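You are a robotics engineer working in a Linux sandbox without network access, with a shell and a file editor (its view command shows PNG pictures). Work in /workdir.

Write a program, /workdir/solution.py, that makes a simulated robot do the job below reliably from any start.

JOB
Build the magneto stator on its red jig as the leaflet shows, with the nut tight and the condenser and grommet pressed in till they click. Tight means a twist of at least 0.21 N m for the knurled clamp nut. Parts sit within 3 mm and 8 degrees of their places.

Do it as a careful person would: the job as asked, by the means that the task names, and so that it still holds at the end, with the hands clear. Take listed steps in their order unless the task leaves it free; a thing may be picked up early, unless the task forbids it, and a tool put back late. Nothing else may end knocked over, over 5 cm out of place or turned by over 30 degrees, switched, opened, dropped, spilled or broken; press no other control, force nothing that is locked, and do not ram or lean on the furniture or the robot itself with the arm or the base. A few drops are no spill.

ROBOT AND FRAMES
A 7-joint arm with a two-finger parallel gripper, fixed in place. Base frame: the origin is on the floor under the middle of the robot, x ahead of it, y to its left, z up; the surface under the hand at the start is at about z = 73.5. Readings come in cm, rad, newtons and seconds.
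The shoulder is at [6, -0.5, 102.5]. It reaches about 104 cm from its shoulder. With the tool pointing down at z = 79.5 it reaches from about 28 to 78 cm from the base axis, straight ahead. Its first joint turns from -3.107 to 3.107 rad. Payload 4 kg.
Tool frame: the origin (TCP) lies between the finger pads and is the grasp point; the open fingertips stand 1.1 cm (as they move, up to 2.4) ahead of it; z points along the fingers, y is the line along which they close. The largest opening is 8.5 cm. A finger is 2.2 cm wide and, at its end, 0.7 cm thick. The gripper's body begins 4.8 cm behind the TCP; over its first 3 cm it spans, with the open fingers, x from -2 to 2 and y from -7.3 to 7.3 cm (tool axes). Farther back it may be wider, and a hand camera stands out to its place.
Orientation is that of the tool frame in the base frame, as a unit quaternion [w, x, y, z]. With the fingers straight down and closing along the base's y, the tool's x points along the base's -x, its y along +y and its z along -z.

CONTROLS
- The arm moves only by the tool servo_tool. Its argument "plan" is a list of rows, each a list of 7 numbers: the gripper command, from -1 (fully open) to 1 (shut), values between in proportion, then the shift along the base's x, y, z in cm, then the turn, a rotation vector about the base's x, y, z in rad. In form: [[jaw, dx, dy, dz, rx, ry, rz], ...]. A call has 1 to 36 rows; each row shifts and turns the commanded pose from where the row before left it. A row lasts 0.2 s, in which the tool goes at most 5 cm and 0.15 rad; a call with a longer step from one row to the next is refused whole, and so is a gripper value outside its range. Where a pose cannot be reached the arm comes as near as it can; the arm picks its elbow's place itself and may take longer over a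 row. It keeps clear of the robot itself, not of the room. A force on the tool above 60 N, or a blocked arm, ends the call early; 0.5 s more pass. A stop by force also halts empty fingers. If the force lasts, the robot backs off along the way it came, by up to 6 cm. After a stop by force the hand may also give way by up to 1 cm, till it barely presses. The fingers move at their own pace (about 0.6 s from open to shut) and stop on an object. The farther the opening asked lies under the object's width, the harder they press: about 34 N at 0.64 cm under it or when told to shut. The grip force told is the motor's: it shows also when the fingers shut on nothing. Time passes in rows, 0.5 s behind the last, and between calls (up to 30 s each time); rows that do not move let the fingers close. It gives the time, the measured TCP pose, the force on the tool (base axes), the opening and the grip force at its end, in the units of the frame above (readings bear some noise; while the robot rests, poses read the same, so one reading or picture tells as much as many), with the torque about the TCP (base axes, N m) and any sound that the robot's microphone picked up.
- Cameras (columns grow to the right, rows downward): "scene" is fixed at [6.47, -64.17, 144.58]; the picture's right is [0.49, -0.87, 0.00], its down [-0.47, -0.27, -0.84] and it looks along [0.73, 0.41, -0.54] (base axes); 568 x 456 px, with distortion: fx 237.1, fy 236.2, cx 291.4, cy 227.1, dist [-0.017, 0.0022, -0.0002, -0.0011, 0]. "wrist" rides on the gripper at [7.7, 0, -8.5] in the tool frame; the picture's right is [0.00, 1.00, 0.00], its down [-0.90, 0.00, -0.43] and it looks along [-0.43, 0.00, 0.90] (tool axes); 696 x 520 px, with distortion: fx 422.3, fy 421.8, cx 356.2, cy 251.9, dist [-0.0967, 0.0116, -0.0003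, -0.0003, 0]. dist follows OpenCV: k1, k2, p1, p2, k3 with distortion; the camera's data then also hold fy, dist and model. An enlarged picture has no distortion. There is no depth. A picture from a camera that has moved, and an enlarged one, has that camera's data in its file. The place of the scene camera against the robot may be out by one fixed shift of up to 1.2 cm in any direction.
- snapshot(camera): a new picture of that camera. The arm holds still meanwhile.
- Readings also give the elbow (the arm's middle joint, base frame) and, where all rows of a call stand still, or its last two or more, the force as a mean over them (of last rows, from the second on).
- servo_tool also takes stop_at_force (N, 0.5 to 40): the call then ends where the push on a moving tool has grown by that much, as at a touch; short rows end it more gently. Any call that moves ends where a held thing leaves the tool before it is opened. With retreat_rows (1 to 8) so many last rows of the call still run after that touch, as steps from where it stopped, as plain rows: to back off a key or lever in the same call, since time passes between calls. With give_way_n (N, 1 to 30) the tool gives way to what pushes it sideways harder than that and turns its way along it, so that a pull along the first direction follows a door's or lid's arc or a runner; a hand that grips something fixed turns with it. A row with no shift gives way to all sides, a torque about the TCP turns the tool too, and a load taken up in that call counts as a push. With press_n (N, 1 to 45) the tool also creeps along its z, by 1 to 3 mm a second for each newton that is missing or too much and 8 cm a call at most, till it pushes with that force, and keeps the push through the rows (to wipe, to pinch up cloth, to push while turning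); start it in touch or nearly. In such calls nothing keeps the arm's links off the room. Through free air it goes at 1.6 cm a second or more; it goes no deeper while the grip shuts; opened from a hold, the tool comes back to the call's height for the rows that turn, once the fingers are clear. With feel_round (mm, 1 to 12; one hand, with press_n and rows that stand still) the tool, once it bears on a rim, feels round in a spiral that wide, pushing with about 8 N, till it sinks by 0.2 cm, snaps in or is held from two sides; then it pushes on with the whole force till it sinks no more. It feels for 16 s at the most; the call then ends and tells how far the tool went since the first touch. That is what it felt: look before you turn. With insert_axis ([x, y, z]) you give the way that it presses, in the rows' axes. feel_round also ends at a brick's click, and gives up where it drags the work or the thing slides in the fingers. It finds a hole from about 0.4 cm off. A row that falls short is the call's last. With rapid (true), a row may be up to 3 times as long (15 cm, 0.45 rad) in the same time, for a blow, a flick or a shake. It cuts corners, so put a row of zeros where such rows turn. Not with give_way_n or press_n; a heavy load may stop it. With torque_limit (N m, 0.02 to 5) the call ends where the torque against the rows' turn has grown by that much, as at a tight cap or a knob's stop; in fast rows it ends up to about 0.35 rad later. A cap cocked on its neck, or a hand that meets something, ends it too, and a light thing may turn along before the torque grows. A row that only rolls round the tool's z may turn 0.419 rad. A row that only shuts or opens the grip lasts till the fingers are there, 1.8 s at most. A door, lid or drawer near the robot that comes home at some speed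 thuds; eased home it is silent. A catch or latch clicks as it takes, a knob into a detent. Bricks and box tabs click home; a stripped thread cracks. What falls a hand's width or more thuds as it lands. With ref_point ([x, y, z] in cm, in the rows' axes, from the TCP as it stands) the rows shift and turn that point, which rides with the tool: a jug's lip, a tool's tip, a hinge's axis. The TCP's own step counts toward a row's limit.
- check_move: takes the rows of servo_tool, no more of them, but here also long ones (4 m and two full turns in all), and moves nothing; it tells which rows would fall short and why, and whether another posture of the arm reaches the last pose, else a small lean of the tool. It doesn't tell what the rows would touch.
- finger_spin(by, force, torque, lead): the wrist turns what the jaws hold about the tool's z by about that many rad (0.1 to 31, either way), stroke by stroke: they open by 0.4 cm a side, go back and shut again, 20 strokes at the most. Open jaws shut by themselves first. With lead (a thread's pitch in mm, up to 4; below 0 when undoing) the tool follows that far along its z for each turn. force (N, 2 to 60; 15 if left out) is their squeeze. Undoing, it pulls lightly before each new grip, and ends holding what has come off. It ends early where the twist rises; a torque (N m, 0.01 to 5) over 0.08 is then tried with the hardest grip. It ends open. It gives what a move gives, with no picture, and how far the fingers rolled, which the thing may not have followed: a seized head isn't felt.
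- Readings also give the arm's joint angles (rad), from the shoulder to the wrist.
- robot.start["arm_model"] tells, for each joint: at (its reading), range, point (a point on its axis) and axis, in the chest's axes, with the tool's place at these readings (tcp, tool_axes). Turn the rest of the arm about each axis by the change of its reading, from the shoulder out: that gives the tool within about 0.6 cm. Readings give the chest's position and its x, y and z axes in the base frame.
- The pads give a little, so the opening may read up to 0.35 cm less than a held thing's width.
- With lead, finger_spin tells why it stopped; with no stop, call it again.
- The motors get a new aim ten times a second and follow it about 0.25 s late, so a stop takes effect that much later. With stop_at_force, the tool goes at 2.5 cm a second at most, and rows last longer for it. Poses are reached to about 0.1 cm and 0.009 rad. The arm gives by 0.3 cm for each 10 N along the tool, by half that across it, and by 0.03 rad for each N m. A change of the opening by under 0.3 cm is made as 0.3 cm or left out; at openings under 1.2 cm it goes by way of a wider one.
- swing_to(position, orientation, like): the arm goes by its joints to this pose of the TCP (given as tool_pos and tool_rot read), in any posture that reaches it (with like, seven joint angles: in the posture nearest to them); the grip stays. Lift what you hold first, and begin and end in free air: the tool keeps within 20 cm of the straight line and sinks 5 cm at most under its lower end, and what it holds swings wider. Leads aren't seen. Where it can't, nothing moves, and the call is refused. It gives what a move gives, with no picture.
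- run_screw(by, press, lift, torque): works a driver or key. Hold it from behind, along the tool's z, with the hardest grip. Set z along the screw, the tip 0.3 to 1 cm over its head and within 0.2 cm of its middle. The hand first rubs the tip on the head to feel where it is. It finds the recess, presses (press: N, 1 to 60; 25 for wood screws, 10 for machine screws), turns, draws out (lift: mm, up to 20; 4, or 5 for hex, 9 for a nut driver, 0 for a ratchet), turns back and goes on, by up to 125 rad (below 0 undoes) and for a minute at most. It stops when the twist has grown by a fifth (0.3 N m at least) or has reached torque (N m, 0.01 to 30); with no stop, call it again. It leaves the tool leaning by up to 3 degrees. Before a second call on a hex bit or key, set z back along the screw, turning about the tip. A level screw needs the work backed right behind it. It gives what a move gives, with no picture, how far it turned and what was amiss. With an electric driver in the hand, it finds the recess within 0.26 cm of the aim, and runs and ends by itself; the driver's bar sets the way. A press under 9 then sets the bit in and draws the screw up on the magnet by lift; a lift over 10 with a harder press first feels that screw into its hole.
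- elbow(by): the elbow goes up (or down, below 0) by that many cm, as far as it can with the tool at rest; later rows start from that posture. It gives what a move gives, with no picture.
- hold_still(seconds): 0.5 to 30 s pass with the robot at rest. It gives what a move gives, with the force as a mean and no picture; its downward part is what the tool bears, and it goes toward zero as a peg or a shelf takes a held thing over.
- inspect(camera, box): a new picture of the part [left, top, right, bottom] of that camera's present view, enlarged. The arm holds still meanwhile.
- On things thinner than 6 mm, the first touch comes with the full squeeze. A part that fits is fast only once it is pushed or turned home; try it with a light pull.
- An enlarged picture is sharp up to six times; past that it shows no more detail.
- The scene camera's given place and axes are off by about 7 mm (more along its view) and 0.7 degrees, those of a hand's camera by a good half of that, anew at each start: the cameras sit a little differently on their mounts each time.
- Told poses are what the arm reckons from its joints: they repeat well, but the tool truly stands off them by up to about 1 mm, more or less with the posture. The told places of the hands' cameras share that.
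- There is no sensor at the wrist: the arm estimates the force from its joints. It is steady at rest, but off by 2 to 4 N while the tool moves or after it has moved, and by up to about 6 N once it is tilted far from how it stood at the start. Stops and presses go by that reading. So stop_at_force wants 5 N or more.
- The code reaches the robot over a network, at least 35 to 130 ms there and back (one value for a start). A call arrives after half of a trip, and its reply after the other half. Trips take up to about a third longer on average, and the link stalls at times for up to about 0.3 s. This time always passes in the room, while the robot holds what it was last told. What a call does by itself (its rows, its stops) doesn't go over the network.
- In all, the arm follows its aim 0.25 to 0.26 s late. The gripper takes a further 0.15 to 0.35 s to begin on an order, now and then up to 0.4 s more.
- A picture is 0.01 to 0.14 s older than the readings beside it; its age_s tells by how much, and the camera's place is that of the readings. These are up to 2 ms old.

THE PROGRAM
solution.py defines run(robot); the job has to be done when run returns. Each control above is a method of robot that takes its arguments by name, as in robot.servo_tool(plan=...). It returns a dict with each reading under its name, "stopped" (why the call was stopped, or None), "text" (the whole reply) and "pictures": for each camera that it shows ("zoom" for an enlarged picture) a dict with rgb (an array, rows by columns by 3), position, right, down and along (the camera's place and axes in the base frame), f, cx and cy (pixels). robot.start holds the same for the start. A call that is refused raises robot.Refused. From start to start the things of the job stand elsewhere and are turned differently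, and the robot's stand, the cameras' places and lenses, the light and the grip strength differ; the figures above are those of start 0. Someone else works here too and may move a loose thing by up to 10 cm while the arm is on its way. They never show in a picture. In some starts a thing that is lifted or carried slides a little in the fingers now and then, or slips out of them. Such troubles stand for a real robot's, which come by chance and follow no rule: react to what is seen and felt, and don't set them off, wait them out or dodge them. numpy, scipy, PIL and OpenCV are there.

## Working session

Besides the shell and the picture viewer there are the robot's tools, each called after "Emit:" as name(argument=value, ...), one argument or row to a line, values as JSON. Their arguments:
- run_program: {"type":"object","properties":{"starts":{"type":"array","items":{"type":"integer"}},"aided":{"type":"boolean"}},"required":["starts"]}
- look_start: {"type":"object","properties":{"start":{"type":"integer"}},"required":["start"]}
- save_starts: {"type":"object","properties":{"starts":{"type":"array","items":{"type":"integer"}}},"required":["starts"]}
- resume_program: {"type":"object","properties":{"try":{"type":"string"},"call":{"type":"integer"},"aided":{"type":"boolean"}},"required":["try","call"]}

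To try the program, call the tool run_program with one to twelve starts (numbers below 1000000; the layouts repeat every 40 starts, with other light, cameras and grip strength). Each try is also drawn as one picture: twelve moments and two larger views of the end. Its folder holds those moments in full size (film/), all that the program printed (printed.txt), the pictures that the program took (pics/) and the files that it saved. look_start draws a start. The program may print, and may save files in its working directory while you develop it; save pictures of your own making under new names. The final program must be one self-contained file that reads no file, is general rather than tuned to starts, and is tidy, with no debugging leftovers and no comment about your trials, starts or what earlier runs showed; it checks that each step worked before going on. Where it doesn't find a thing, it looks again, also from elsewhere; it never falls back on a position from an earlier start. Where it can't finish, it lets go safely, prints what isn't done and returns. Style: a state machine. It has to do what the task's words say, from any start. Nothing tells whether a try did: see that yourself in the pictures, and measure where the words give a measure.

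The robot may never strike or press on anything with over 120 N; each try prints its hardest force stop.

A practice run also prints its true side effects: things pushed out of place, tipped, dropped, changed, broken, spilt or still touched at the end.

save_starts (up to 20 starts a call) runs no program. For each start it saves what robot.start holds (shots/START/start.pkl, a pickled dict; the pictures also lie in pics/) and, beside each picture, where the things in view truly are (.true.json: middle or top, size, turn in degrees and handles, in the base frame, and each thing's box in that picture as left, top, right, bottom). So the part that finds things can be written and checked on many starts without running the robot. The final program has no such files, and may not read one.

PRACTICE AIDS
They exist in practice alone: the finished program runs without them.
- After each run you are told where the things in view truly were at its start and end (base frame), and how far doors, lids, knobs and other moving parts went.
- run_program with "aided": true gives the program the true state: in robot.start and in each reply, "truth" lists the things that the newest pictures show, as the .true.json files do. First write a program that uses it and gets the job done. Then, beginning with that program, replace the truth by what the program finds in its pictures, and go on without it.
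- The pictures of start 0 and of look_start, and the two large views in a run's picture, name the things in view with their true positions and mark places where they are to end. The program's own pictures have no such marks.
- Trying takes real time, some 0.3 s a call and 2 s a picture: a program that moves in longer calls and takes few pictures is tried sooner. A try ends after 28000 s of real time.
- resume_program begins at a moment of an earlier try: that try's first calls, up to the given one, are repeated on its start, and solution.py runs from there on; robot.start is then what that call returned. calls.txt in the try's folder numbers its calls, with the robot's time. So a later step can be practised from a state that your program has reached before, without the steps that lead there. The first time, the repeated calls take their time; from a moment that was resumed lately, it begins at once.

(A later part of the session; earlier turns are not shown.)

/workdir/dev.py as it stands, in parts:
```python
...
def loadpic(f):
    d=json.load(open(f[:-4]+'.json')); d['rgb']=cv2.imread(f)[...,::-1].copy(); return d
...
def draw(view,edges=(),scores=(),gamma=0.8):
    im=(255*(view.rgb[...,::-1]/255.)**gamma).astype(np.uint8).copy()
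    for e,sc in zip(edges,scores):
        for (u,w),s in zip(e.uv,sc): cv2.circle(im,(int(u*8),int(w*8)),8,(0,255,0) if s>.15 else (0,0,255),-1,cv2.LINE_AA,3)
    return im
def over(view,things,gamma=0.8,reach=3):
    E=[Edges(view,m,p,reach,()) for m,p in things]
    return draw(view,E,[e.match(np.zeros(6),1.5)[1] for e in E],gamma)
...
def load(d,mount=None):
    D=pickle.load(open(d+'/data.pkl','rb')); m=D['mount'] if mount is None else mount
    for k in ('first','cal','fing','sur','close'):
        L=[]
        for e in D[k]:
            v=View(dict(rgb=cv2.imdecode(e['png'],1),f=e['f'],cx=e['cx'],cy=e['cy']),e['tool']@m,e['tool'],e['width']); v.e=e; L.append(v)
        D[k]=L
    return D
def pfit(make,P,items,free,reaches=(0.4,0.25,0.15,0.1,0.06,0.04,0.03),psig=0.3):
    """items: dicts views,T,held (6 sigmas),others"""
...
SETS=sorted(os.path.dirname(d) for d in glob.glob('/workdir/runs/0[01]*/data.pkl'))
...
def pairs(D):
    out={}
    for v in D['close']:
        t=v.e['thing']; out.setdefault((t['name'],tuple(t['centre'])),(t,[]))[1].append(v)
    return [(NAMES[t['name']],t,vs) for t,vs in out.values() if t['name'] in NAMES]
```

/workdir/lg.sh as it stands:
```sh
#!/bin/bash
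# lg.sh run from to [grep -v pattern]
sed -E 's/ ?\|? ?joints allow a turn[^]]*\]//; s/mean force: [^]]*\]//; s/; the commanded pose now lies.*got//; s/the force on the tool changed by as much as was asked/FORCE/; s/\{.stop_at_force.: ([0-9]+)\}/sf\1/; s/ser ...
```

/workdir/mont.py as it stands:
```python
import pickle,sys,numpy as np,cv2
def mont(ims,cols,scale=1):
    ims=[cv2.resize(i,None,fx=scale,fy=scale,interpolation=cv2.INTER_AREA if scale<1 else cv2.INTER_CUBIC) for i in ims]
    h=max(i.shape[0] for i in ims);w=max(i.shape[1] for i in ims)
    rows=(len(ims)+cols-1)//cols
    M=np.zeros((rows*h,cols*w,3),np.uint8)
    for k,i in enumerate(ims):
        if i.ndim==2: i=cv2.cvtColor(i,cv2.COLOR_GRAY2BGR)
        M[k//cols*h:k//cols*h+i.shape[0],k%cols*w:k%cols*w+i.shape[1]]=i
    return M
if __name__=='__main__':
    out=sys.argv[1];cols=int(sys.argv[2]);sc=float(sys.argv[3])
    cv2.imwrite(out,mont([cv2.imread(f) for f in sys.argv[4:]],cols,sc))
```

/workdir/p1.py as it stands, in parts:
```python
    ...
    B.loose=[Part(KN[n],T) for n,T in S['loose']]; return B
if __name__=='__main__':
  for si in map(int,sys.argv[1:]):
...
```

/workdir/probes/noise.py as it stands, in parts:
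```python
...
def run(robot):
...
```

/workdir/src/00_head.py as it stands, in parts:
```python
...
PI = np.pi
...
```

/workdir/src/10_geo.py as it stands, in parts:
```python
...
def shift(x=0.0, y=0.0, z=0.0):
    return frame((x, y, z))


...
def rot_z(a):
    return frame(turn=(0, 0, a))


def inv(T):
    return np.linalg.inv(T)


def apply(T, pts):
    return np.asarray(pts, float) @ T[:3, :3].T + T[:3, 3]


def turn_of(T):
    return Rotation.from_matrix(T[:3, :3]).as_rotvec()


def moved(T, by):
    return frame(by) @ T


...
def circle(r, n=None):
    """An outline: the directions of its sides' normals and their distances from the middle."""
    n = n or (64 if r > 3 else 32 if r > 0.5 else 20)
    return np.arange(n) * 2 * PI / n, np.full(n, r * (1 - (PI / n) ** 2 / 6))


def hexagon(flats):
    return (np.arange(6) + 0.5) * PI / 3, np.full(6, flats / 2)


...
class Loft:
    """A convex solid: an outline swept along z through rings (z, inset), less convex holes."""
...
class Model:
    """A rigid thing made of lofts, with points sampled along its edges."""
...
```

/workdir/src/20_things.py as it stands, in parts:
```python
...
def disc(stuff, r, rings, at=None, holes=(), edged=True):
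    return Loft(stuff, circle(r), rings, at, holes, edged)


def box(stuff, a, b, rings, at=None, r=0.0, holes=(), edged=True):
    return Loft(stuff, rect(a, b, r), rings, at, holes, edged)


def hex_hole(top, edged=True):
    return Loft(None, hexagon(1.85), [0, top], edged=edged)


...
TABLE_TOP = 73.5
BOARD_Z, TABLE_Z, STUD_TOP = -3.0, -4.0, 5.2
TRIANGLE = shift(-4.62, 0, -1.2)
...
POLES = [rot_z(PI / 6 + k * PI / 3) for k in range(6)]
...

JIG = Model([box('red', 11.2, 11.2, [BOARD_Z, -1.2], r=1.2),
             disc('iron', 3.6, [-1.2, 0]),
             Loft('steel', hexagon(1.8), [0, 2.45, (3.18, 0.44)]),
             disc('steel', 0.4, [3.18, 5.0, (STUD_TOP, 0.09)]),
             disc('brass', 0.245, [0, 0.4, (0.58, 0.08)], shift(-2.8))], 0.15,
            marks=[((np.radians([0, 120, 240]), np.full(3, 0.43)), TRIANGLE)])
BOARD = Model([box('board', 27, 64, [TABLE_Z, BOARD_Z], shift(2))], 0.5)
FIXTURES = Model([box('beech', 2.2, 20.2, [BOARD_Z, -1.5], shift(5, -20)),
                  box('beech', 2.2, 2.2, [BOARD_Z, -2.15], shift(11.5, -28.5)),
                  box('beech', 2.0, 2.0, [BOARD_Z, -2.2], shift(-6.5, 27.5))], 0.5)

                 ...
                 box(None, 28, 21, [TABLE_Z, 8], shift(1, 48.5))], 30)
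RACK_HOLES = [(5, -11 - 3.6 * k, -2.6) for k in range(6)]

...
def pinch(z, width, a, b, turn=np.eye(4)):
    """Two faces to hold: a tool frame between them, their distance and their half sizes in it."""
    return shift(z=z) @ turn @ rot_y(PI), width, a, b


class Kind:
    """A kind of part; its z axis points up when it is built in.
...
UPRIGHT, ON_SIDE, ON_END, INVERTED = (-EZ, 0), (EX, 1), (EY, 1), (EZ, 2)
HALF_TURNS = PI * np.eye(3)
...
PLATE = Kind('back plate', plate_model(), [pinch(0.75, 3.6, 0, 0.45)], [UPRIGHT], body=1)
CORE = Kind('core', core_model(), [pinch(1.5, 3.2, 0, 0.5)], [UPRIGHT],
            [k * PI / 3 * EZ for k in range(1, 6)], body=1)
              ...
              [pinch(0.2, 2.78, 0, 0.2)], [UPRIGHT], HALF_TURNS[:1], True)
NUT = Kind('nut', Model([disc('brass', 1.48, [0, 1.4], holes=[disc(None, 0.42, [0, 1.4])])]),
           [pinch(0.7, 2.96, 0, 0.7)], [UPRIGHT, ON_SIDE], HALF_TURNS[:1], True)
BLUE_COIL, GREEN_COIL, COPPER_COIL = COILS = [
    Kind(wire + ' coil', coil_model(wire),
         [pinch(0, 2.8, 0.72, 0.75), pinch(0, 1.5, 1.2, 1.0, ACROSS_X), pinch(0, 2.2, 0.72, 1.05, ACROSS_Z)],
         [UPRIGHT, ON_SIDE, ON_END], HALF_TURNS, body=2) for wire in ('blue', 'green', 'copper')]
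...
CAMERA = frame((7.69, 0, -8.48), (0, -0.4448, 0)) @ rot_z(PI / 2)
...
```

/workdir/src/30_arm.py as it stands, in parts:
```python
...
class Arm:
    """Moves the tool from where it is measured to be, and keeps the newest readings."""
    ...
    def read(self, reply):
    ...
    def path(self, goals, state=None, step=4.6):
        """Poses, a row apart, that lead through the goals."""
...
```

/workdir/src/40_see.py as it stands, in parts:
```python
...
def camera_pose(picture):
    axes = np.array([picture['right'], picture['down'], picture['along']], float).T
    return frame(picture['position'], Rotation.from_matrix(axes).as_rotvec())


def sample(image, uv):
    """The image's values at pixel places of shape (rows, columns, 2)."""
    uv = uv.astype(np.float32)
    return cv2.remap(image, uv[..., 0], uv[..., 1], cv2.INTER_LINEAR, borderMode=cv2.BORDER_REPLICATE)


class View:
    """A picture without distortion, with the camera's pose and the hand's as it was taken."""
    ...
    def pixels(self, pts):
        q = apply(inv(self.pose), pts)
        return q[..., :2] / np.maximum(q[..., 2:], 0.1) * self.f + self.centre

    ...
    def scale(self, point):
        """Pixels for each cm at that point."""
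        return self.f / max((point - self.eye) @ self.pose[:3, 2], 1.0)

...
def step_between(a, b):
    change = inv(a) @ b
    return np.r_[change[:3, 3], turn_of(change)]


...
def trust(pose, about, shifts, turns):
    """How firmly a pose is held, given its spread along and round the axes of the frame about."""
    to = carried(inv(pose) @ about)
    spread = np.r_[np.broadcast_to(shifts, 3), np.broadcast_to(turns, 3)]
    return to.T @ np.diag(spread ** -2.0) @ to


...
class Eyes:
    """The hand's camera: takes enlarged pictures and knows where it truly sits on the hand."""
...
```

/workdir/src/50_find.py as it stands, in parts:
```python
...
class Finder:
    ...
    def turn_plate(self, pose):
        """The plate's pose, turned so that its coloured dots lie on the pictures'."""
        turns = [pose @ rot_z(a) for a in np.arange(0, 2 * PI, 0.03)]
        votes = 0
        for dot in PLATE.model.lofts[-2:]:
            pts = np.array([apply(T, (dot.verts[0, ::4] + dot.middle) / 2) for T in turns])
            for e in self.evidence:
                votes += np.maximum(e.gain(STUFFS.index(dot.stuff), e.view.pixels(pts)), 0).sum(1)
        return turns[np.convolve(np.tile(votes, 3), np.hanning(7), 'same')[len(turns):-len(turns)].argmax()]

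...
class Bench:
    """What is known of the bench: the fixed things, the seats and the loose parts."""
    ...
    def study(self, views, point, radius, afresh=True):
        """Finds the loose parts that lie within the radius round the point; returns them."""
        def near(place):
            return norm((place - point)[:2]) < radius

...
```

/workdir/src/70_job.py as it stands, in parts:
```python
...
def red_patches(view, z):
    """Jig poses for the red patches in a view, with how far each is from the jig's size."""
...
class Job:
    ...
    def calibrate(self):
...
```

```bash
cd /workdir && python3 - <<'E'
import json,glob,collections
C=collections.defaultdict(collections.Counter)
for s in range(40):
    th={}
    for c in ('scene','wrist'):
        for t in json.load(open(f'shots/{s}/pics/000_{c}.true.json'))['things']: th[(t['name'],tuple(t['centre']))]=t
    for t in th.values(): C[t['name']][(t['centre'][2],round(t.get('tilt',0)/10)*10)]+=1
    if s==0: print(list(th.values())[:2])
for k,v in C.items(): print(k,sorted(v.items()))
E
cat runs/011_start1/printed.txt | head
```

```text
[{'name': 'stator back plate', 'centre': [70.0, 25.5, 75.1], 'size': [14.4, 14.4, 1.2], 'yaw': -90.0, 'tilt': 0, 'foot_top_z': [74.5, 75.7], 'box': [602, 307, 713, 401]}, {'name': 'six pole core', 'centre': [55.1, 19.9, 75.5], 'size': [11.0, 10.1, 2.0], 'yaw': 85.0, 'tilt': 0, 'foot_top_z': [74.5, 76.5], 'box': [606, 204, 702, 294]}]
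stator back plate [((75.1, 0), 40)]
six pole core [((74.5, 0), 1), ((75.0, 10), 4), ((75.1, 10), 7), ((75.2, 10), 2), ((75.3, 10), 4), ((75.4, 10), 2), ((75.5, 0), 19), ((75.5, 10), 1)]
thick clamp washer [((75.5, 0), 40)]
green charge coil [((74.3, 90), 3), ((74.6, 0), 14), ((75.6, 0), 23)]
white locking peg [((74.1, 90), 3), ((74.6, 0), 61), ((74.6, 180), 2), ((75.1, 90), 1), ((75.6, 0), 142), ((76.0, 0), 1)]
copper lighting coil [((74.3, 90), 18), ((74.6, 0), 39), ((74.9, 90), 5), ((75.1, 30), 1), ((75.1, 40), 1), ((75.6, 0), 96)]
blue battery coil [((74.3, 90), 3), ((74.6, 0), 12), ((75.0, 30), 1), ((75.6, 0), 24)]
black pulse pickup [((74.1, 90), 2), ((74.8, 30), 1), ((74.9, 30), 1), ((75.3, 0), 36)]
yellow terminal block [((74.7, 90), 1), ((75.4, 0), 15)]
knurled clamp nut [((74.2, 0), 1), ((75.2, 0), 8)]
silver condenser [((74.3, 90), 1), ((75.3, 90), 3)]
black cable grommet [((75.3, 0), 1)]
GiveUp('the copper coil is not in its place')
filled 4 sim 378 real 489 cpu 41
```

```bash
cd /workdir && ls runs/011_start1/pics | head -12; cat runs/011_start1/pics/003_zoom.json 2>/dev/null | head -c 600; echo; ./lg.sh 011_start1 | grep -A3 -E 'CHECK' | cut -c1-120; grep inspect runs/011_start1/calls.txt | awk '{printf "%s/%s ",$1,$2}'
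```

```text
000_scene.json
000_scene.png
000_wrist.json
000_wrist.png
002_zoom.json
002_zoom.png
004_zoom.json
004_zoom.png
007_zoom.json
007_zoom.png
009_zoom.json
009_zoom.png

 99.5 CHECK back plate 
 101.5 #63 7 [-6.97 -3.24 10.7 ] F [2. 1. 1.] w 8.51 e141 q7 -2.5
 104.4 #65 11 [-0.63 -7.66 10.76] F [-1. -0. 0.] w 8.51 e136 q7 -1.5
 104.4 fit6 refit_carrier sup 0.95 seen 72 shift [ 0.04 -0.01 0. ] turn [ 0.1 -0.1 0.1]
--
 145.2 CHECK core 
 146.9 #88 5 [ 2. -4.43 13.85] F [ 1. -1. -1.] w 8.51 e135 q7 -1.3
 149.7 #90 11 [ 4.98 -0.35 13.93] F [ 1. 0. -1.] w 8.51 e132 q7 -0.5
 149.7 fit14 refit_carrier sup 0.98 seen 13 shift [-0.03 0. 0.01] turn [-0. 0. -0.3]
--
 194.3 CHECK blue coil 
 195.8 #117 4 [ 0.1 8.33 13.54] F [ 0. -1. 0.] w 8.51 e131 q7 0.8
 198.6 #119 11 [ 4.24 5.77 13.52] F [ 0. -0. -1.] w 8.51 e131 q7 -0.1
 198.6 fit22 refit_carrier sup 0.85 seen 148 shift [-0.02 0.02 -0.01] turn [0.1 0.1 0. ]
--
 325.0 CHECK green coil 
 326.8 #198 6 [-1.78 1.15 13.58] F [ 0. -1. 1.] w 8.51 e131 q7 1.2
 329.6 #200 11 [ 3.13 0.29 13.53] F [1. 0. 0.] w 8.51 e131 q7 0.4
 329.6 fit39 refit_carrier sup 0.85 seen 122 shift [-0.05 0.16 -0.07] turn [ 0.4 0.2 -0.6]
--
 373.6 CHECK copper coil 
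 375.2 #229 5 [-1.53 -0.51 13.51] F [ 1. -0. 0.] w 8.51 e137 q7 -2.7
 378.1 #231 11 [ 2.72 -3.13 13.6 ] F [2. 0. 1.] w 8.51 e135 q7 -1.8
 378.1 fit48 refit_carrier sup 0.88 seen 106 shift [-0.01 -0.06 0.01] turn [-0.4 0.3 3.2]
2/2.4 4/4.1 6/5.7 8/8.9 10/12.3 12/13.9 15/20.1 17/21.3 19/23.8 21/25.4 23/27.5 25/29.4 27/31.0 29/33.1 31/36.1 33/38.0 35/40.8 37/43.1 39/44.8 41/46.4 43/63.9 45/67.5 47/71.5 54/81.2 57/83.5 64/101.5 66/104.4 68/107.3 70/110.1 72/119.6 79/129.6 82/131.8 89/146.9 91/149.8 93/152.4 95/154.5 97/158.5 104/169.6 107/172.6 118/195.8 120/198.7 122/201.3 124/204.2 126/209.8 132/221.6 138/231.9 140/234.7 142/239.0 149/246.9 155/256.8 157/259.7 159/266.0 165/276.0 171/285.1 173/288.8 175/293.1 181/302.1 184/304.9 186/305.8 188/306.6 199/326.8 201/329.7 203/331.9 205/334.8 207/340.2 214/351.2 217/354.0 219/354.9 230/375.3 232/378.1 
```

```bash
cd /workdir && cat > rp.py <<'E'
from dev import *
def replay(run):
    d=f'/workdir/runs/{run}/pics/'
    class R: start=dict(pickle.load(open(f'/workdir/shots/{int(run.split("start")[1])%40}/start.pkl','rb')))
    R.start['pictures']={'wrist':loadpic(d+'000_wrist.png')}
    arm=Arm(R); eyes=Eyes(arm); V={}
    for f in sorted(glob.glob(d+'*_zoom.png')):
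        p=loadpic(f); tool=moved(camera_pose(p),-eyes.bias)@inv(CAMERA); V[int(os.path.basename(f).split('_')[0])]=View(p,tool@CAMERA,tool)
    L=list(V.values()); L[6].width=5.0; L[7].width=2.0
    jig=min(red_patches(L[0],TABLE_TOP+2.8),key=lambda p:p[0])[1]; views=L[1:6]
    held = trust(jig, jig, 1, (0.01, 0.01, 0.2))
    poses = [Fit(views, JIG, jig @ rot_z(k * PI / 2), 1.5, held=held).pose for k in range(4)]
    jig = max(poses, key=lambda pose: sum(np.log(sample(v.smooth, v.pixels(apply(pose @ TRIANGLE, [[[0, 0, 0]]])))[0, 0, 1] + 20) for v in views))
    jig=eyes.calibrate(views,L[6:8],jig)
    for v in L: v.pose=v.tool@eyes.mount
    return V,jig
if __name__=='__main__':
    V,jig=replay('011_start1'); print(jig[:3,3])
    print('jig free',step_between(jig,Fit([V[k] for k in (4,7,9,11,13) if k in V],JIG,jig,0.3).pose))
    ks=sorted(V); print(ks)
E
python3 rp.py
```

```text
[57.968  7.045 77.474]
jig free [ 0.018 -0.002 -0.019 -0.005  0.005 -0.002]
[2, 4, 7, 9, 12, 14, 18, 20, 23, 25, 27, 30, 32, 34, 37, 39, 41, 44, 46, 48, 51, 53, 56, 64, 68, 77, 80, 82, 85, 88, 96, 99, 107, 110, 112, 114, 117, 125, 128, 141, 143, 145, 147, 150, 157, 163, 166, 168, 175, 182, 184, 187, 193, 200, 202, 204, 211, 214, 216, 218, 230, 232, 235, 237, 239, 247, 250, 252, 264, 266]
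```

```bash
cd /workdir && cat > n2.py <<'E'
from rp import *
V,jig=replay('011_start1'); ks=sorted(V)
inv_=inv(jig)
def show(n,T): print(n,apply(inv_,T[:3,3]),np.degrees(turn_of(inv_@T)))
pv=[V[ks[i]] for i in (25,26)]; cv=[V[ks[i]] for i in (32,33)]; bv=[V[ks[i]] for i in (39,40)]
f=Fit(pv,PLATE.model,jig,0.5,[(JIG,jig)]); show('plate',f.pose); print(f.support)
P=f.pose
f=Fit(cv,CORE.model,jig@shift(z=1.2),0.5,[(JIG,jig)]); show('core',f.pose); print(f.support)
C=f.pose
f=Fit(cv,PLATE.model,P,0.3,[(JIG,jig),(CORE.model,C)]); show('plate',f.pose); print(f.support)
f=Fit(bv,BLUE_COIL.model,C@POLES[1]@shift(3.4,0,.5),0.5,[(JIG,jig),(CORE.model,C)]); show('blue',f.pose); print(f.support)
cv2.imwrite('v/a.png',mont([over(v,[(PLATE.model,P)]) for v in pv]+[over(v,[(BLUE_COIL.model,f.pose)]) for v in bv],2,1))
E
python3 n2.py
```

```text
plate [ 0.067 -0.003  0.096] [-0.367  0.125  0.285]
0.9054292684246389
core [ 0.031 -0.003  1.363] [-0.161 -0.462  0.274]
0.8983879628171508
plate [0.009 0.014 0.089] [-0.091 -0.546  0.345]
0.8755742020601741
blue [-0.06   3.365  1.7  ] [ 1.007  0.06  90.148]
0.9499449533656658
```

View /workdir/v/a.png

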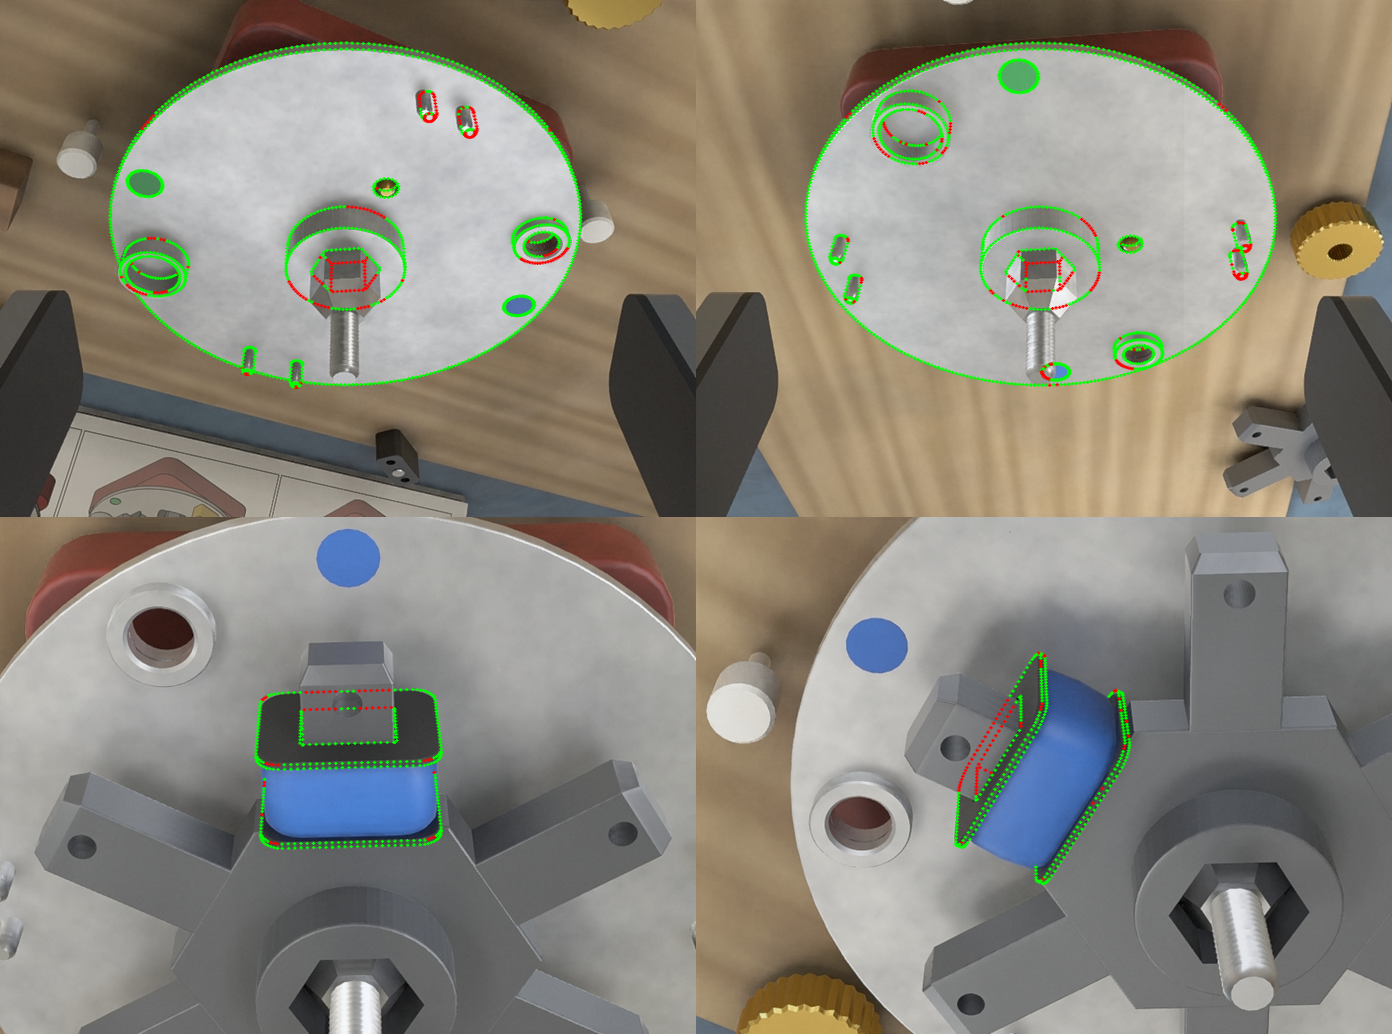

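```bash
cd /workdir && for r in 0 1 5; do echo == $r; ./lg.sh 011_start$r | grep -E -B1 -A0 'CARRY (back|core|washer|term|pickup|grom)' | cut -c1-100 | grep '#' >/dev/null; ./lg.sh 011_start$r | awk '/study/{s=$0} /CARRY/{print s; print p2; print} /INSERT/{n=2;print;next} n>0{print; n--} {p2=p1;p1=$0}' | cut -c1-170 | head -42; done
```

```text
== 0
 63.0 study back plate [ 6.9 23.4 -2.3] t0 s608/0.94
 72.5 #51 1 [ 6.97 23.49 -0.12] F [ 2. -1. 0.] w 3.55 e118 q7 -2.7 
 73.8 CARRY back plate 
 81.8 INSERT back plate 
 89.6 #63 36 sf7 [-0.03 -0.01 4.83] F [-1. 0. 1.] w 3.55 e131 q7 -2.4
 94.8 #64 23 sf7 [-0.01 -0.02 3.06] F [ 0. -0. 2.] w 3.55 e130 q7 -2.4 | stopped in row 23: FORCE
 107.6 study core [-8.2 17.6 -1.9] t0 s218/0.88
 120.9 #80 1 [-8.19 17.7 0.67] F [2. 0. 2.] w 3.16 e130 q7 -1.1 
 122.2 CARRY core 
 128.0 INSERT core 
 135.8 #88 36 sf7 [ 0.09 -0.05 5.7 ] F [-0. 2. -1.] w 3.16 e130 q7 -0.6
 138.7 #89 11 sf7 [ 0.1 -0.03 5.1 ] F [ 0. 0. -0.] w 3.16 e129 q7 -0.6 | stopped in row 11: FORCE
 151.4 study washer [-6.9 27.4 -2. ] t0 s26/0.97
 159.6 #104 1 [-7.01 27.36 0.22] F [0. 1. 1.] w 2.75 e126 q7 -0.8 
 161.0 CARRY washer 
 168.7 INSERT washer 
 173.9 #116 23 sf7 [ 0.08 -0.09 6.06] F [-1. 2. 3.] w 2.75 e130 q7 -0.7
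 175.0 #117 1 [ 0.18 -0.02 6.01] F [ 0. -0. 2.] w 3.37 e130 q7 -0.7 
 225.6 study nut [-12.5 -4.4 -3.1] t24 s27/0.77
 235.0 #154 1 [-12.92 -4.33 -0.97] F [0. 0. 1.] w 2.99 e131 q7 -0.4 
 236.4 CARRY nut 
 261.2 study nut [-6. 17.9 -2.6] t2 s32/0.86
 268.9 #177 1 [-6.07 17.92 -0.15] F [-0. -0. 2.] w 2.99 e129 q7 -0.7 
 270.3 CARRY nut 
 275.9 INSERT nut 
 279.0 #185 24 sf7 [-0.05 0.01 7.45] F [ 2. -2. 2.] w 2.99 e131 q7 -0.6 | stopped in row 13: FORCE
 279.0 TIGHTEN nut 
== 1
 67.5 study back plate [ 7. 23.5 -2.4] t0 s573/0.84
 77.3 #51 1 [ 6.98 23.52 -0.04] F [-1. -0. -0.] w 3.56 e121 q7 -2.8 
 78.6 CARRY back plate 
 84.3 INSERT back plate 
 92.1 #59 36 sf7 [0.03 0.06 5.01] F [ 2. 0. -1.] w 3.56 e134 q7 -2.5
 97.2 #60 23 sf7 [0.06 0.02 3.18] F [ 1. -1. 0.] w 3.56 e133 q7 -2.5 | stopped in row 23: FORCE
 110.1 study core [-12.6 17.2 -2.3] t10 s212/0.86
 125.2 #76 1 [-13. 17.17 0.33] F [ 1. -0. 1.] w 3.17 e135 q7 -1.3 
 126.5 CARRY core 
 132.6 INSERT core 
 140.4 #84 36 sf7 [-0.05 -0.05 5.58] F [ 2. -1. -4.] w 3.17 e133 q7 -1.4
 142.9 #85 12 sf7 [-0.02 -0.07 5.03] F [ 0. -0. -1.] w 3.17 e133 q7 -1.4 | stopped in row 10: FORCE
 154.4 study blue coil [ -3.9 -25.7 -1.7] t0 s33/0.96
 163.6 #101 1 [ -3.9 -25.71 -0.19] F [ 0. -0. -1.] w 2.81 e130 q7 -0.2 
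 164.9 CARRY blue coil 
 173.4 INSERT blue coil 
 175.5 #109 20 sf7 [-0.05 6.25 3.31] F [ 2. 0. -1.] w 2.81 e126 q7 0.8 | stopped in row 8: FORCE
 184.3 #110 2 {'press_n': 10, 'feel_round': 3, 'insert_axis': array([ 0.01, -1. , -0. ])} [0.07 3.64 3.71] F [ 1. 1. -1.] w 2.81 e127 q7 0.8 | the tool went since the fir
 204.1 study green coil [-13.8 -18.2 -3.2] t90 s35/0.92
 214.1 #129 1 [-12.43 -17.83 -1.05] F [ 1. -1. 1.] w 2.81 e121 q7 0.0 
 215.5 CARRY green coil 
 234.7 study green coil [-4. 18. -2.2] t90 s37/0.96
 244.0 #146 1 [-4.62 19.15 -0.12] F [2. 0. 1.] w 2.81 e120 q7 0.5 
 245.4 CARRY green coil 
 259.7 study green coil [-3.8 17.8 -2.2] t90 s36/0.97
 270.3 #162 1 [-4.72 19.3 -0.26] F [ 2. -0. 2.] w 2.81 e119 q7 0.5 
 271.6 CARRY green coil 
 288.7 study green coil [-4.2 18.1 -1.9] t0 s31/0.97
 297.6 #178 1 [-4.01 18.09 -0.06] F [ 1. -0. -2.] w 2.81 e122 q7 1.2 
 299.0 CARRY green coil 
 307.4 INSERT green coil 
 310.6 #190 19 sf7 [ 0.01 -6.04 3.96] F [ 2. -0. -0.] w 2.81 e127 q7 1.0 | stopped in row 13: FORCE
 315.1 #191 2 {'press_n': 10, 'feel_round': 3, 'insert_axis': array([-0.01, 1. , -0. ])} [ 0.09 -3.8 3.9 ] F [ 0. -2. -1.] w 2.81 e127 q7 0.9 | the tool went since the fi
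 334.7 study copper coil [ -1. -19.4 -1.8] t0 s28/0.90
 346.2 #211 1 [ -1. -19.59 0.39] F [2. 1. 1.] w 2.81 e131 q7 -1.5 
 347.5 CARRY copper coil 
 355.7 INSERT copper coil 
 358.3 #221 20 sf7 [5.1 2.92 4.24] F [ 3. 0. -0.] w 2.81 e130 q7 -2.7 | stopped in row 10: FORCE
 365.3 #222 2 {'press_n': 10, 'feel_round': 3, 'insert_axis': array([-0.87, -0.5 , -0.01])} [3.09 1.88 4.16] F [ 3. 0. -0.] w 2.81 e132 q7 -2.7 | the tool went since the 
== 5
 72.7 study back plate [ 7. 23.5 -2.4] t0 s613/0.94
 82.7 #52 1 [ 7.07 23.47 -0.14] F [-1. -2. -0.] w 3.56 e125 q7 -1.1 
 84.1 CARRY back plate 
 90.1 INSERT back plate 
 97.9 #60 36 sf7 [ 0.08 -0.08 4.96] F [ 1. -1. -2.] w 3.56 e134 q7 -0.8
 103.2 #61 24 sf7 [ 0.08 -0.05 3.09] F [ 1. -1. -0.] w 3.56 e133 q7 -0.8 | stopped in row 24: FORCE
 114.4 study terminal block [13.1 -7.6 -2.1] t0 s23/0.99
 123.2 #76 1 [13.05 -7.59 -0.34] F [ 1. -2. -1.] w 2.41 e121 q7 -0.0 
 124.6 CARRY terminal block 
 132.4 INSERT terminal block 
 135.0 #88 16 sf7 [-6.05 0.1 3.88] F [ 1. -2. 2.] w 2.41 e136 q7 -0.0 | stopped in row 10: FORCE
 140.2 #89 2 {'press_n': 10, 'feel_round': 3, 'insert_axis': array([ 0., 0., -1.])} [-6.2 -0.06 3.09] F [ 0. -2. 3.] w 2.41 e136 q7 -0.1 | the tool went since the first t
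 151.6 study pickup [10.6 -2.8 -2.3] t0 s26/1.00
 160.0 #104 1 [10.9 -2.72 -0.37] F [ 1. -2. -0.] w 1.27 e124 q7 0.2 
 161.4 CARRY pickup 
 168.0 INSERT pickup 
 171.5 #112 15 sf7 [6.11 0.35 3.2 ] F [ 1. -2. 2.] w 1.27 e128 q7 1.3
 173.0 #113 1 [6.1 0.35 3.02] F [ 1. -1. -1.] w 1.85 e128 q7 1.3 
 184.3 study grommet [ -4.8 -35.4 -3.1] t180 s17/0.88
 194.7 #128 1 [ -5.69 -36.36 -1.19] F [-2. -5. -1.] w 1.68 e111 q7 2.0 
 196.1 CARRY grommet 
 213.2 study grommet [ -7.7 -28.5 -2.2] t60 s13/0.88
 224.1 #145 1 [ -7.05 -27.01 -0.23] F [ 1. -0. 1.] w 1.68 e117 q7 -2.0 
 225.5 CARRY grommet 
 213.2 study grommet [ -7.7 -28.5 -2.2] t60 s13/0.88
 229.3 fit31 refit_carrier sup 0.88 seen 20 shift [0.06 0.02 0.02] turn [-0. 0.1 0.3]
 230.5 CARRY grommet 
 236.7 INSERT grommet 
 239.8 #156 13 sf7 [-2.68 4.29 3.26] F [-1. -2. 6.] w 1.68 e133 q7 -1.0
 256.6 #157 2 {'press_n': 25, 'feel_round': 3, 'insert_axis': array([-0., 0., -1.])} [-2.76 4.25 3.22] F [-1. -5. 7.] w 1.68 e134 q7 -1.0 | the tool went since the first 
 271.0 study condenser [ 13.4 -20.7 -2.2] t90 s19/0.90
 282.0 #173 1 [ 13.36 -20.64 0.06] F [ 2. -2. 0.] w 1.56 e120 q7 0.6 
 283.4 CARRY condenser 
 299.1 study condenser [ 2.2 20.1 -2.2] t90 s22/0.92
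 310.4 #190 1 [ 1.45 21.39 -0.12] F [ 2. -3. 0.] w 1.56 e122 q7 -2.0 
 311.8 CARRY condenser 
```

```bash
cd /workdir && cat > n3.py <<'E'
from dev import *
def jig(P):
    return Model([box('red', P['a'], P['a'], [BOARD_Z, P['z1']], r=P['rr']),
             disc('iron', P['r'], [P['z1'], P['z2']]),
             Loft('steel', hexagon(P['hx']), [P['z2'], P['z3'], (P['z4'], P['ins'])]),
             disc('steel', P['rs'], [P['z4'], P['z5']-0.2, (P['z5'], 0.09)]),
             disc('brass', 0.245, [P['z2'], P['z6']-0.18, (P['z6'], 0.08)], shift(-2.8))], 0.15,
            marks=[((np.radians([0, 120, 240]), np.full(3, 0.43)), shift(-4.62,0,P['z1']))])
for sets in (SETS[:5],SETS[5:10],SETS[10:]):
    P=dict(a=11.2,rr=1.2,z1=-1.2,r=3.6,z2=0.,hx=1.8,z3=2.45,z4=3.18,ins=.44,rs=.4,z5=5.2,z6=.58)
    items=[]
    for d in sets:
        D=load(d); items.append(dict(views=D['cal'],T=D['jig'],held=[.3,.3,.3,.01,.01,.01]))
    z0=[it['T'][2,3] for it in items]
    P=pfit(jig,P,items,list(P),reaches=(0.2,0.15,0.1,0.06,0.04))
    print(np.round(z0,2),np.round([it['T'][2,3] for it in items],2))
cv2.imwrite('v/a.png',mont([over(v,[(jig(P),items[0]['T'])]) for v in items[0]['views'][1:3]]+[draw(v) for v in items[0]['views'][1:3]],2,1))
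E
python3 n3.py
```

```text
support 0.97 {'a': 11.119, 'rr': 1.163, 'z1': -1.224, 'r': 3.583, 'z2': 0.0, 'hx': 1.802, 'z3': 2.428, 'z4': 3.159, 'ins': 0.435, 'rs': 0.387, 'z5': 5.147, 'z6': 0.559}
[77.5  77.56 77.55 77.54 77.58] [77.54 77.6  77.57 77.57 77.62]
support 0.97 {'a': 11.12, 'rr': 1.18, 'z1': -1.216, 'r': 3.586, 'z2': -0.001, 'hx': 1.802, 'z3': 2.428, 'z4': 3.163, 'ins': 0.433, 'rs': 0.389, 'z5': 5.154, 'z6': 0.559}
[77.53 77.51 77.52 77.55 77.52] [77.57 77.55 77.55 77.57 77.53]
support 0.95 {'a': 11.114, 'rr': 1.188, 'z1': -1.224, 'r': 3.586, 'z2': -0.0, 'hx': 1.8, 'z3': 2.441, 'z4': 3.177, 'ins': 0.431, 'rs': 0.386, 'z5': 5.168, 'z6': 0.561}
[77.44 77.46 77.54 77.58] [77.47 77.52 77.56 77.61]
```

View /workdir/v/a.png

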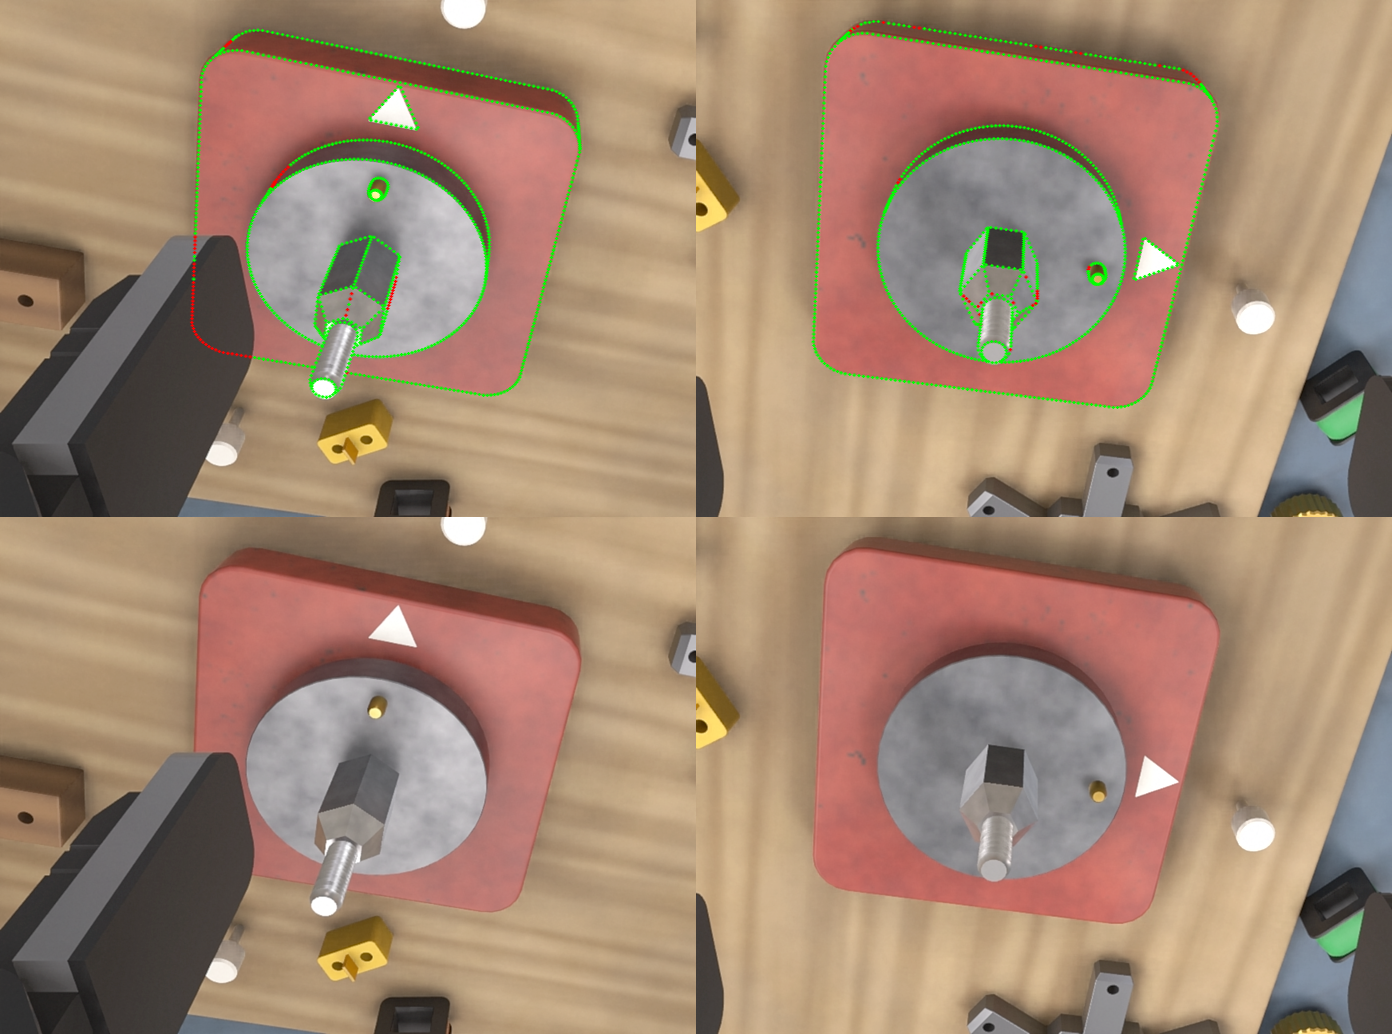

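```bash
cd /workdir && python3 - <<'E'
import re
s=open('src/20_things.py').read()
s=s.replace("BOARD_Z, TABLE_Z, STUD_TOP = -3.0, -4.0, 5.2","BOARD_Z, TABLE_Z, STUD_TOP = -3.2, -4.2, 5.2")
s=s.replace("box('red', 11.2, 11.2, [BOARD_Z, -1.2], r=1.2)","box('red', 11.17, 11.17, [-3.0, -1.22], r=1.2)").replace("disc('iron', 3.6, [-1.2, 0])","disc('iron', 3.6, [-1.22, 0])")
s=s.replace("[BOARD_Z, -1.5], shift(5, -20)","[BOARD_Z, -1.7], shift(5, -20)").replace("[BOARD_Z, -2.15]","[BOARD_Z, -2.35]").replace("[BOARD_Z, -2.2]","[BOARD_Z, -2.4]").replace("-11 - 3.6 * k, -2.6)","-11 - 3.6 * k, -2.8)")
s=s.replace("""NUT = Kind('nut', Model([disc('brass', 1.48, [0, 1.4], holes=[disc(None, 0.42, [0, 1.4])])]),
           [pinch(0.7, 2.96, 0, 0.7)], [UPRIGHT, ON_SIDE], HALF_TURNS[:1], True)""",
"""NUT = Kind('nut', Model([disc('brass', 1.465, [0.37, 1.34, (1.4, 0.06)], holes=[disc(None, 0.43, [0.37, 1.4])]),
                         disc('brass', 1.27, [0, 0.37], holes=[disc(None, 0.45, [0, 0.37])])]),
           [pinch(0.87, 3.0, 0, 0.5)], [UPRIGHT, ON_SIDE, INVERTED], is_round=True)""")
open('src/20_things.py','w').write(s)
E
cat > n4.py <<'E'
from dev import *
def plate(P):
    pins = [shift(P['tx'], P['ty'] + y*P['tp']) for y in (-1,1)] + [shift(P['px'], P['py']+y*P['pp']) for y in (-1,1)]
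    G=shift(P['gx'],P['gy']); C=shift(P['cx'],P['cy'])
    holes = [hex_hole(0.3, False), disc(None, P['dr'], [0, 0.3], shift(-2.8)), disc(None, P['gh'], [0, 0.3], G, edged=False)]
    return Model([disc('alu', P['R'], [0, 0.3], holes=holes),
                  disc('alu', P['hr'], [0.3, P['hz']], holes=[hex_hole(P['hz'])]),
                  disc('alu', P['gr'], [0.3, P['gz']], G, [Loft(None, circle(P['gh'],32), [0, P['gz']], G)]),
                  disc('alu', P['cr'], [0.3, P['cz']], C, [disc(None, P['ch'], [0.3, P['cz']], C)]),
                  *[disc('steel', P['pr'], [0.3, z-0.15, (z, 0.07)], at) for at,z in zip(pins,[P['tz']]*2+[P['pz']]*2)],
                  disc('blue', 0.5, [0.3, 0.305], shift(0, 6.4)),
                  disc('green', 0.5, [0.3, 0.305], shift(0, -6.4))], 0.08)
P=dict(R=7.2,tx=-6.1,ty=0.03,tp=.6,px=6.1,py=0,pp=.9,gx=-3,gy=5.196,cx=3,cy=-5.196,dr=.37,gh=.53,hr=1.8,hz=1.2,gr=.83,gz=.6,cr=1.,cz=.9,ch=.83,pr=.2,tz=1.2,pz=1.2)
items=[]
for d in SETS:
    D=load(d)
    for name,t,vs in pairs(D):
        if name=='plate':
            B=Bench(D['jig'],D['cal']); f=[p for p in B.study(vs,np.array(t['centre']),7) if p.kind is PLATE]
            if f: items.append(dict(views=vs,T=f[0].pose,held=[.3,.3,.3,.01,.01,.05]))
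print(len(items))
for part in (items[:7],items[7:]):
    Q=pfit(plate,dict(P),part,list(P),reaches=(0.25,0.15,0.1,0.06,0.04))
    print([round(it['T'][2,3],2) for it in part])
ims=[]
for it in items[7:10]:
  for v in it['views'][:1]:
    for c in ((-6.1,0,.6),(6.1,0,.6),(-3,5.2,.5),(3,-5.2,.5)):
        c=apply(it['T'],c); uv=v.pixels(c); r=int(1.6*v.scale(c))
        im=np.pad(over(v,[(plate(Q),it['T'])]),((r,r),(r,r),(0,0)))[int(uv[1]):int(uv[1])+2*r,int(uv[0]):int(uv[0])+2*r]
        ims.append(cv2.resize(im,(300,300),interpolation=cv2.INTER_CUBIC))
cv2.imwrite('v/a.png',mont(ims,4,1))
E
python3 n4.py
```

```text
0Traceback (most recent call last):
  File "/workdir/n4.py", line 23, in <module>
    Q=pfit(plate,dict(P),part,list(P),reaches=(0.25,0.15,0.1,0.06,0.04))
  File "/workdir/dev.py", line 41, in pfit
    H0=np.diag(np.r_[[psig]*nf,np.concatenate([it['held'] for it in items])]**-2.0)
                               ~~~~~~~~~~~~~~^^^^^^^^^^^^^^^^^^^^^^^^^^^^^^
ValueError: need at least one array to concatenate
```

View /workdir/v/a.png

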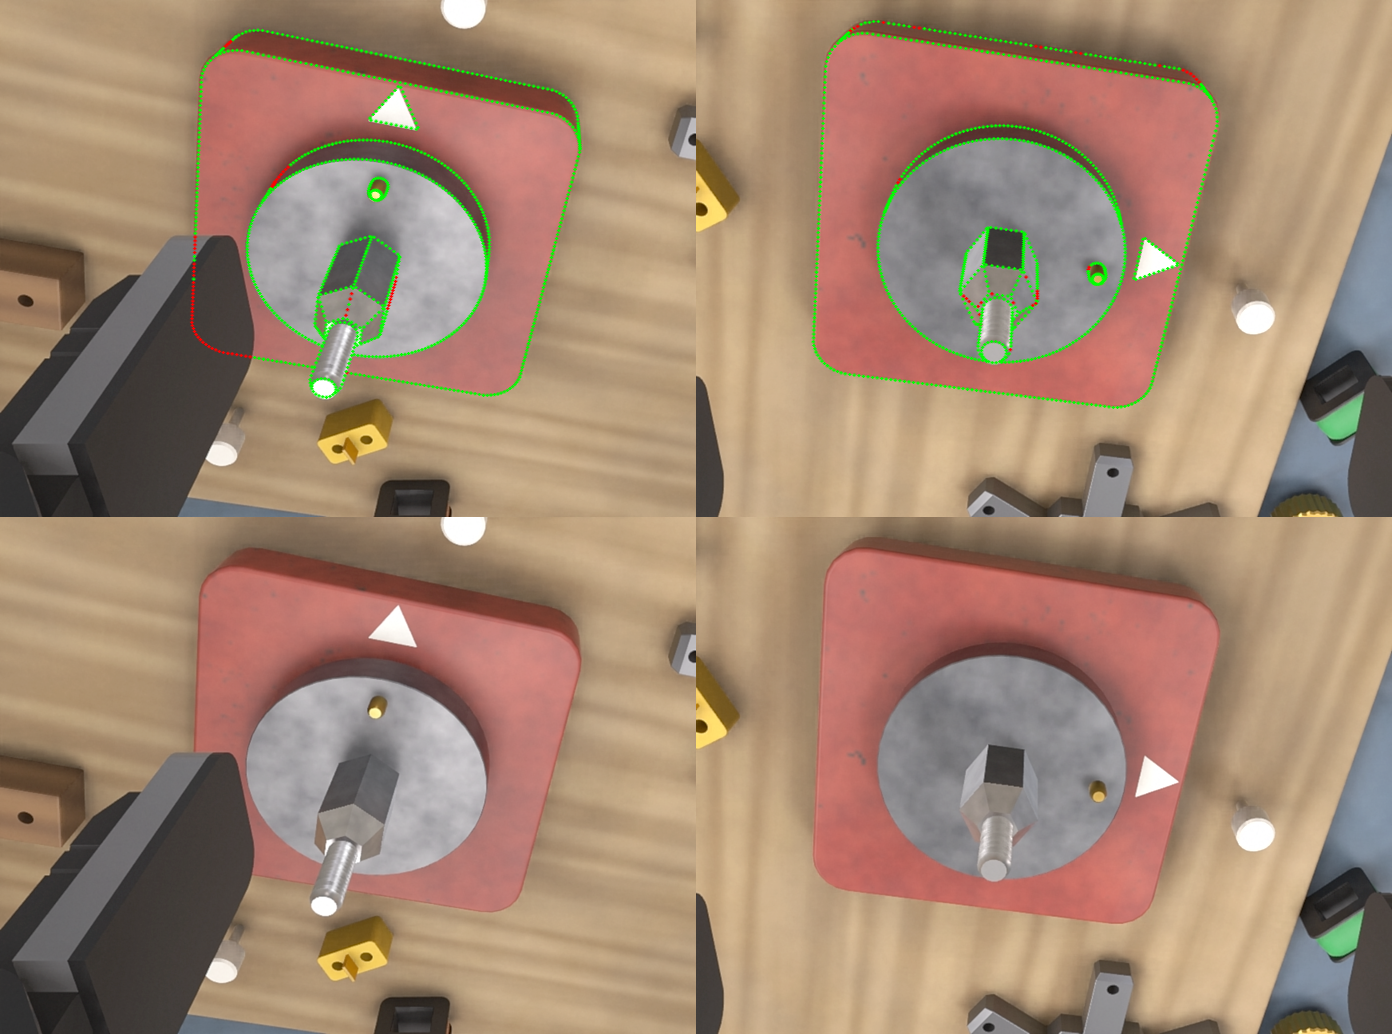

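```bash
cd /workdir && cat > n5.py <<'E'
from dev import *
D=load(SETS[0])
for name,t,vs in pairs(D):
    if name=='plate':
        B=Bench(D['jig'],D['cal']); print(B.colour,t['centre'],len(vs))
        print([(p.kind.name,p.score,p.support) for p in B.study(vs,np.array(t['centre']),7)],[(p.kind.name,p.score,p.support) for p in B.lumps])
        cv2.imwrite('v/a.png',mont([draw(v) for v in vs],2,.6))
E
python3 n5.py
```

```text
[154. 130.  95.] [65.0, 30.5, 75.1] 2
[] []
```

```bash
cd /workdir && sed -i 's/return norm((place - point)\[:2\]) < radius/return norm((place - point)[..., :2]) < radius/' src/50_find.py && grep -n '\[:2\])' src/*.py | cut -c1-150; python3 n4.py
```

```text
src/30_arm.py:52:        side = np.array([-to[1], to[0], 0]) / math.hypot(*to[:2])
src/60_plan.py:143:                outward = unit((spot - self.arm.shoulder)[:2])
14
support 0.94 {'R': 7.194, 'tx': -6.122, 'ty': -0.003, 'tp': 0.603, 'px': 6.116, 'py': -0.003, 'pp': 0.904, 'gx': -3.006, 'gy': 5.19, 'cx': 3.005, 'cy': -5.218, 'dr': 0.368, 'gh': 0.539, 'hr': 1.793, 'hz': 1.197, 'gr': 0.83, 'gz': 0.621, 'cr': 1.037, 'cz': 0.971, 'ch': 0.878, 'pr': 0.178, 'tz': 1.114, 'pz': 1.11}
[np.float64(74.32), np.float64(74.46), np.float64(74.38), np.float64(74.36), np.float64(74.44), np.float64(74.5), np.float64(74.39)]
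support 0.92 {'R': 7.199, 'tx': -6.119, 'ty': 0.003, 'tp': 0.599, 'px': 6.122, 'py': -0.003, 'pp': 0.903, 'gx': -3.009, 'gy': 5.198, 'cx': 2.956, 'cy': -5.235, 'dr': 0.361, 'gh': 0.541, 'hr': 1.795, 'hz': 1.203, 'gr': 0.827, 'gz': 0.617, 'cr': 0.954, 'cz': 0.868, 'ch': 0.93, 'pr': 0.182, 'tz': 1.133, 'pz': 1.138}
[np.float64(74.39), np.float64(74.4), np.float64(74.34), np.float64(74.39), np.float64(74.3), np.float64(74.38), np.float64(74.37)]
```

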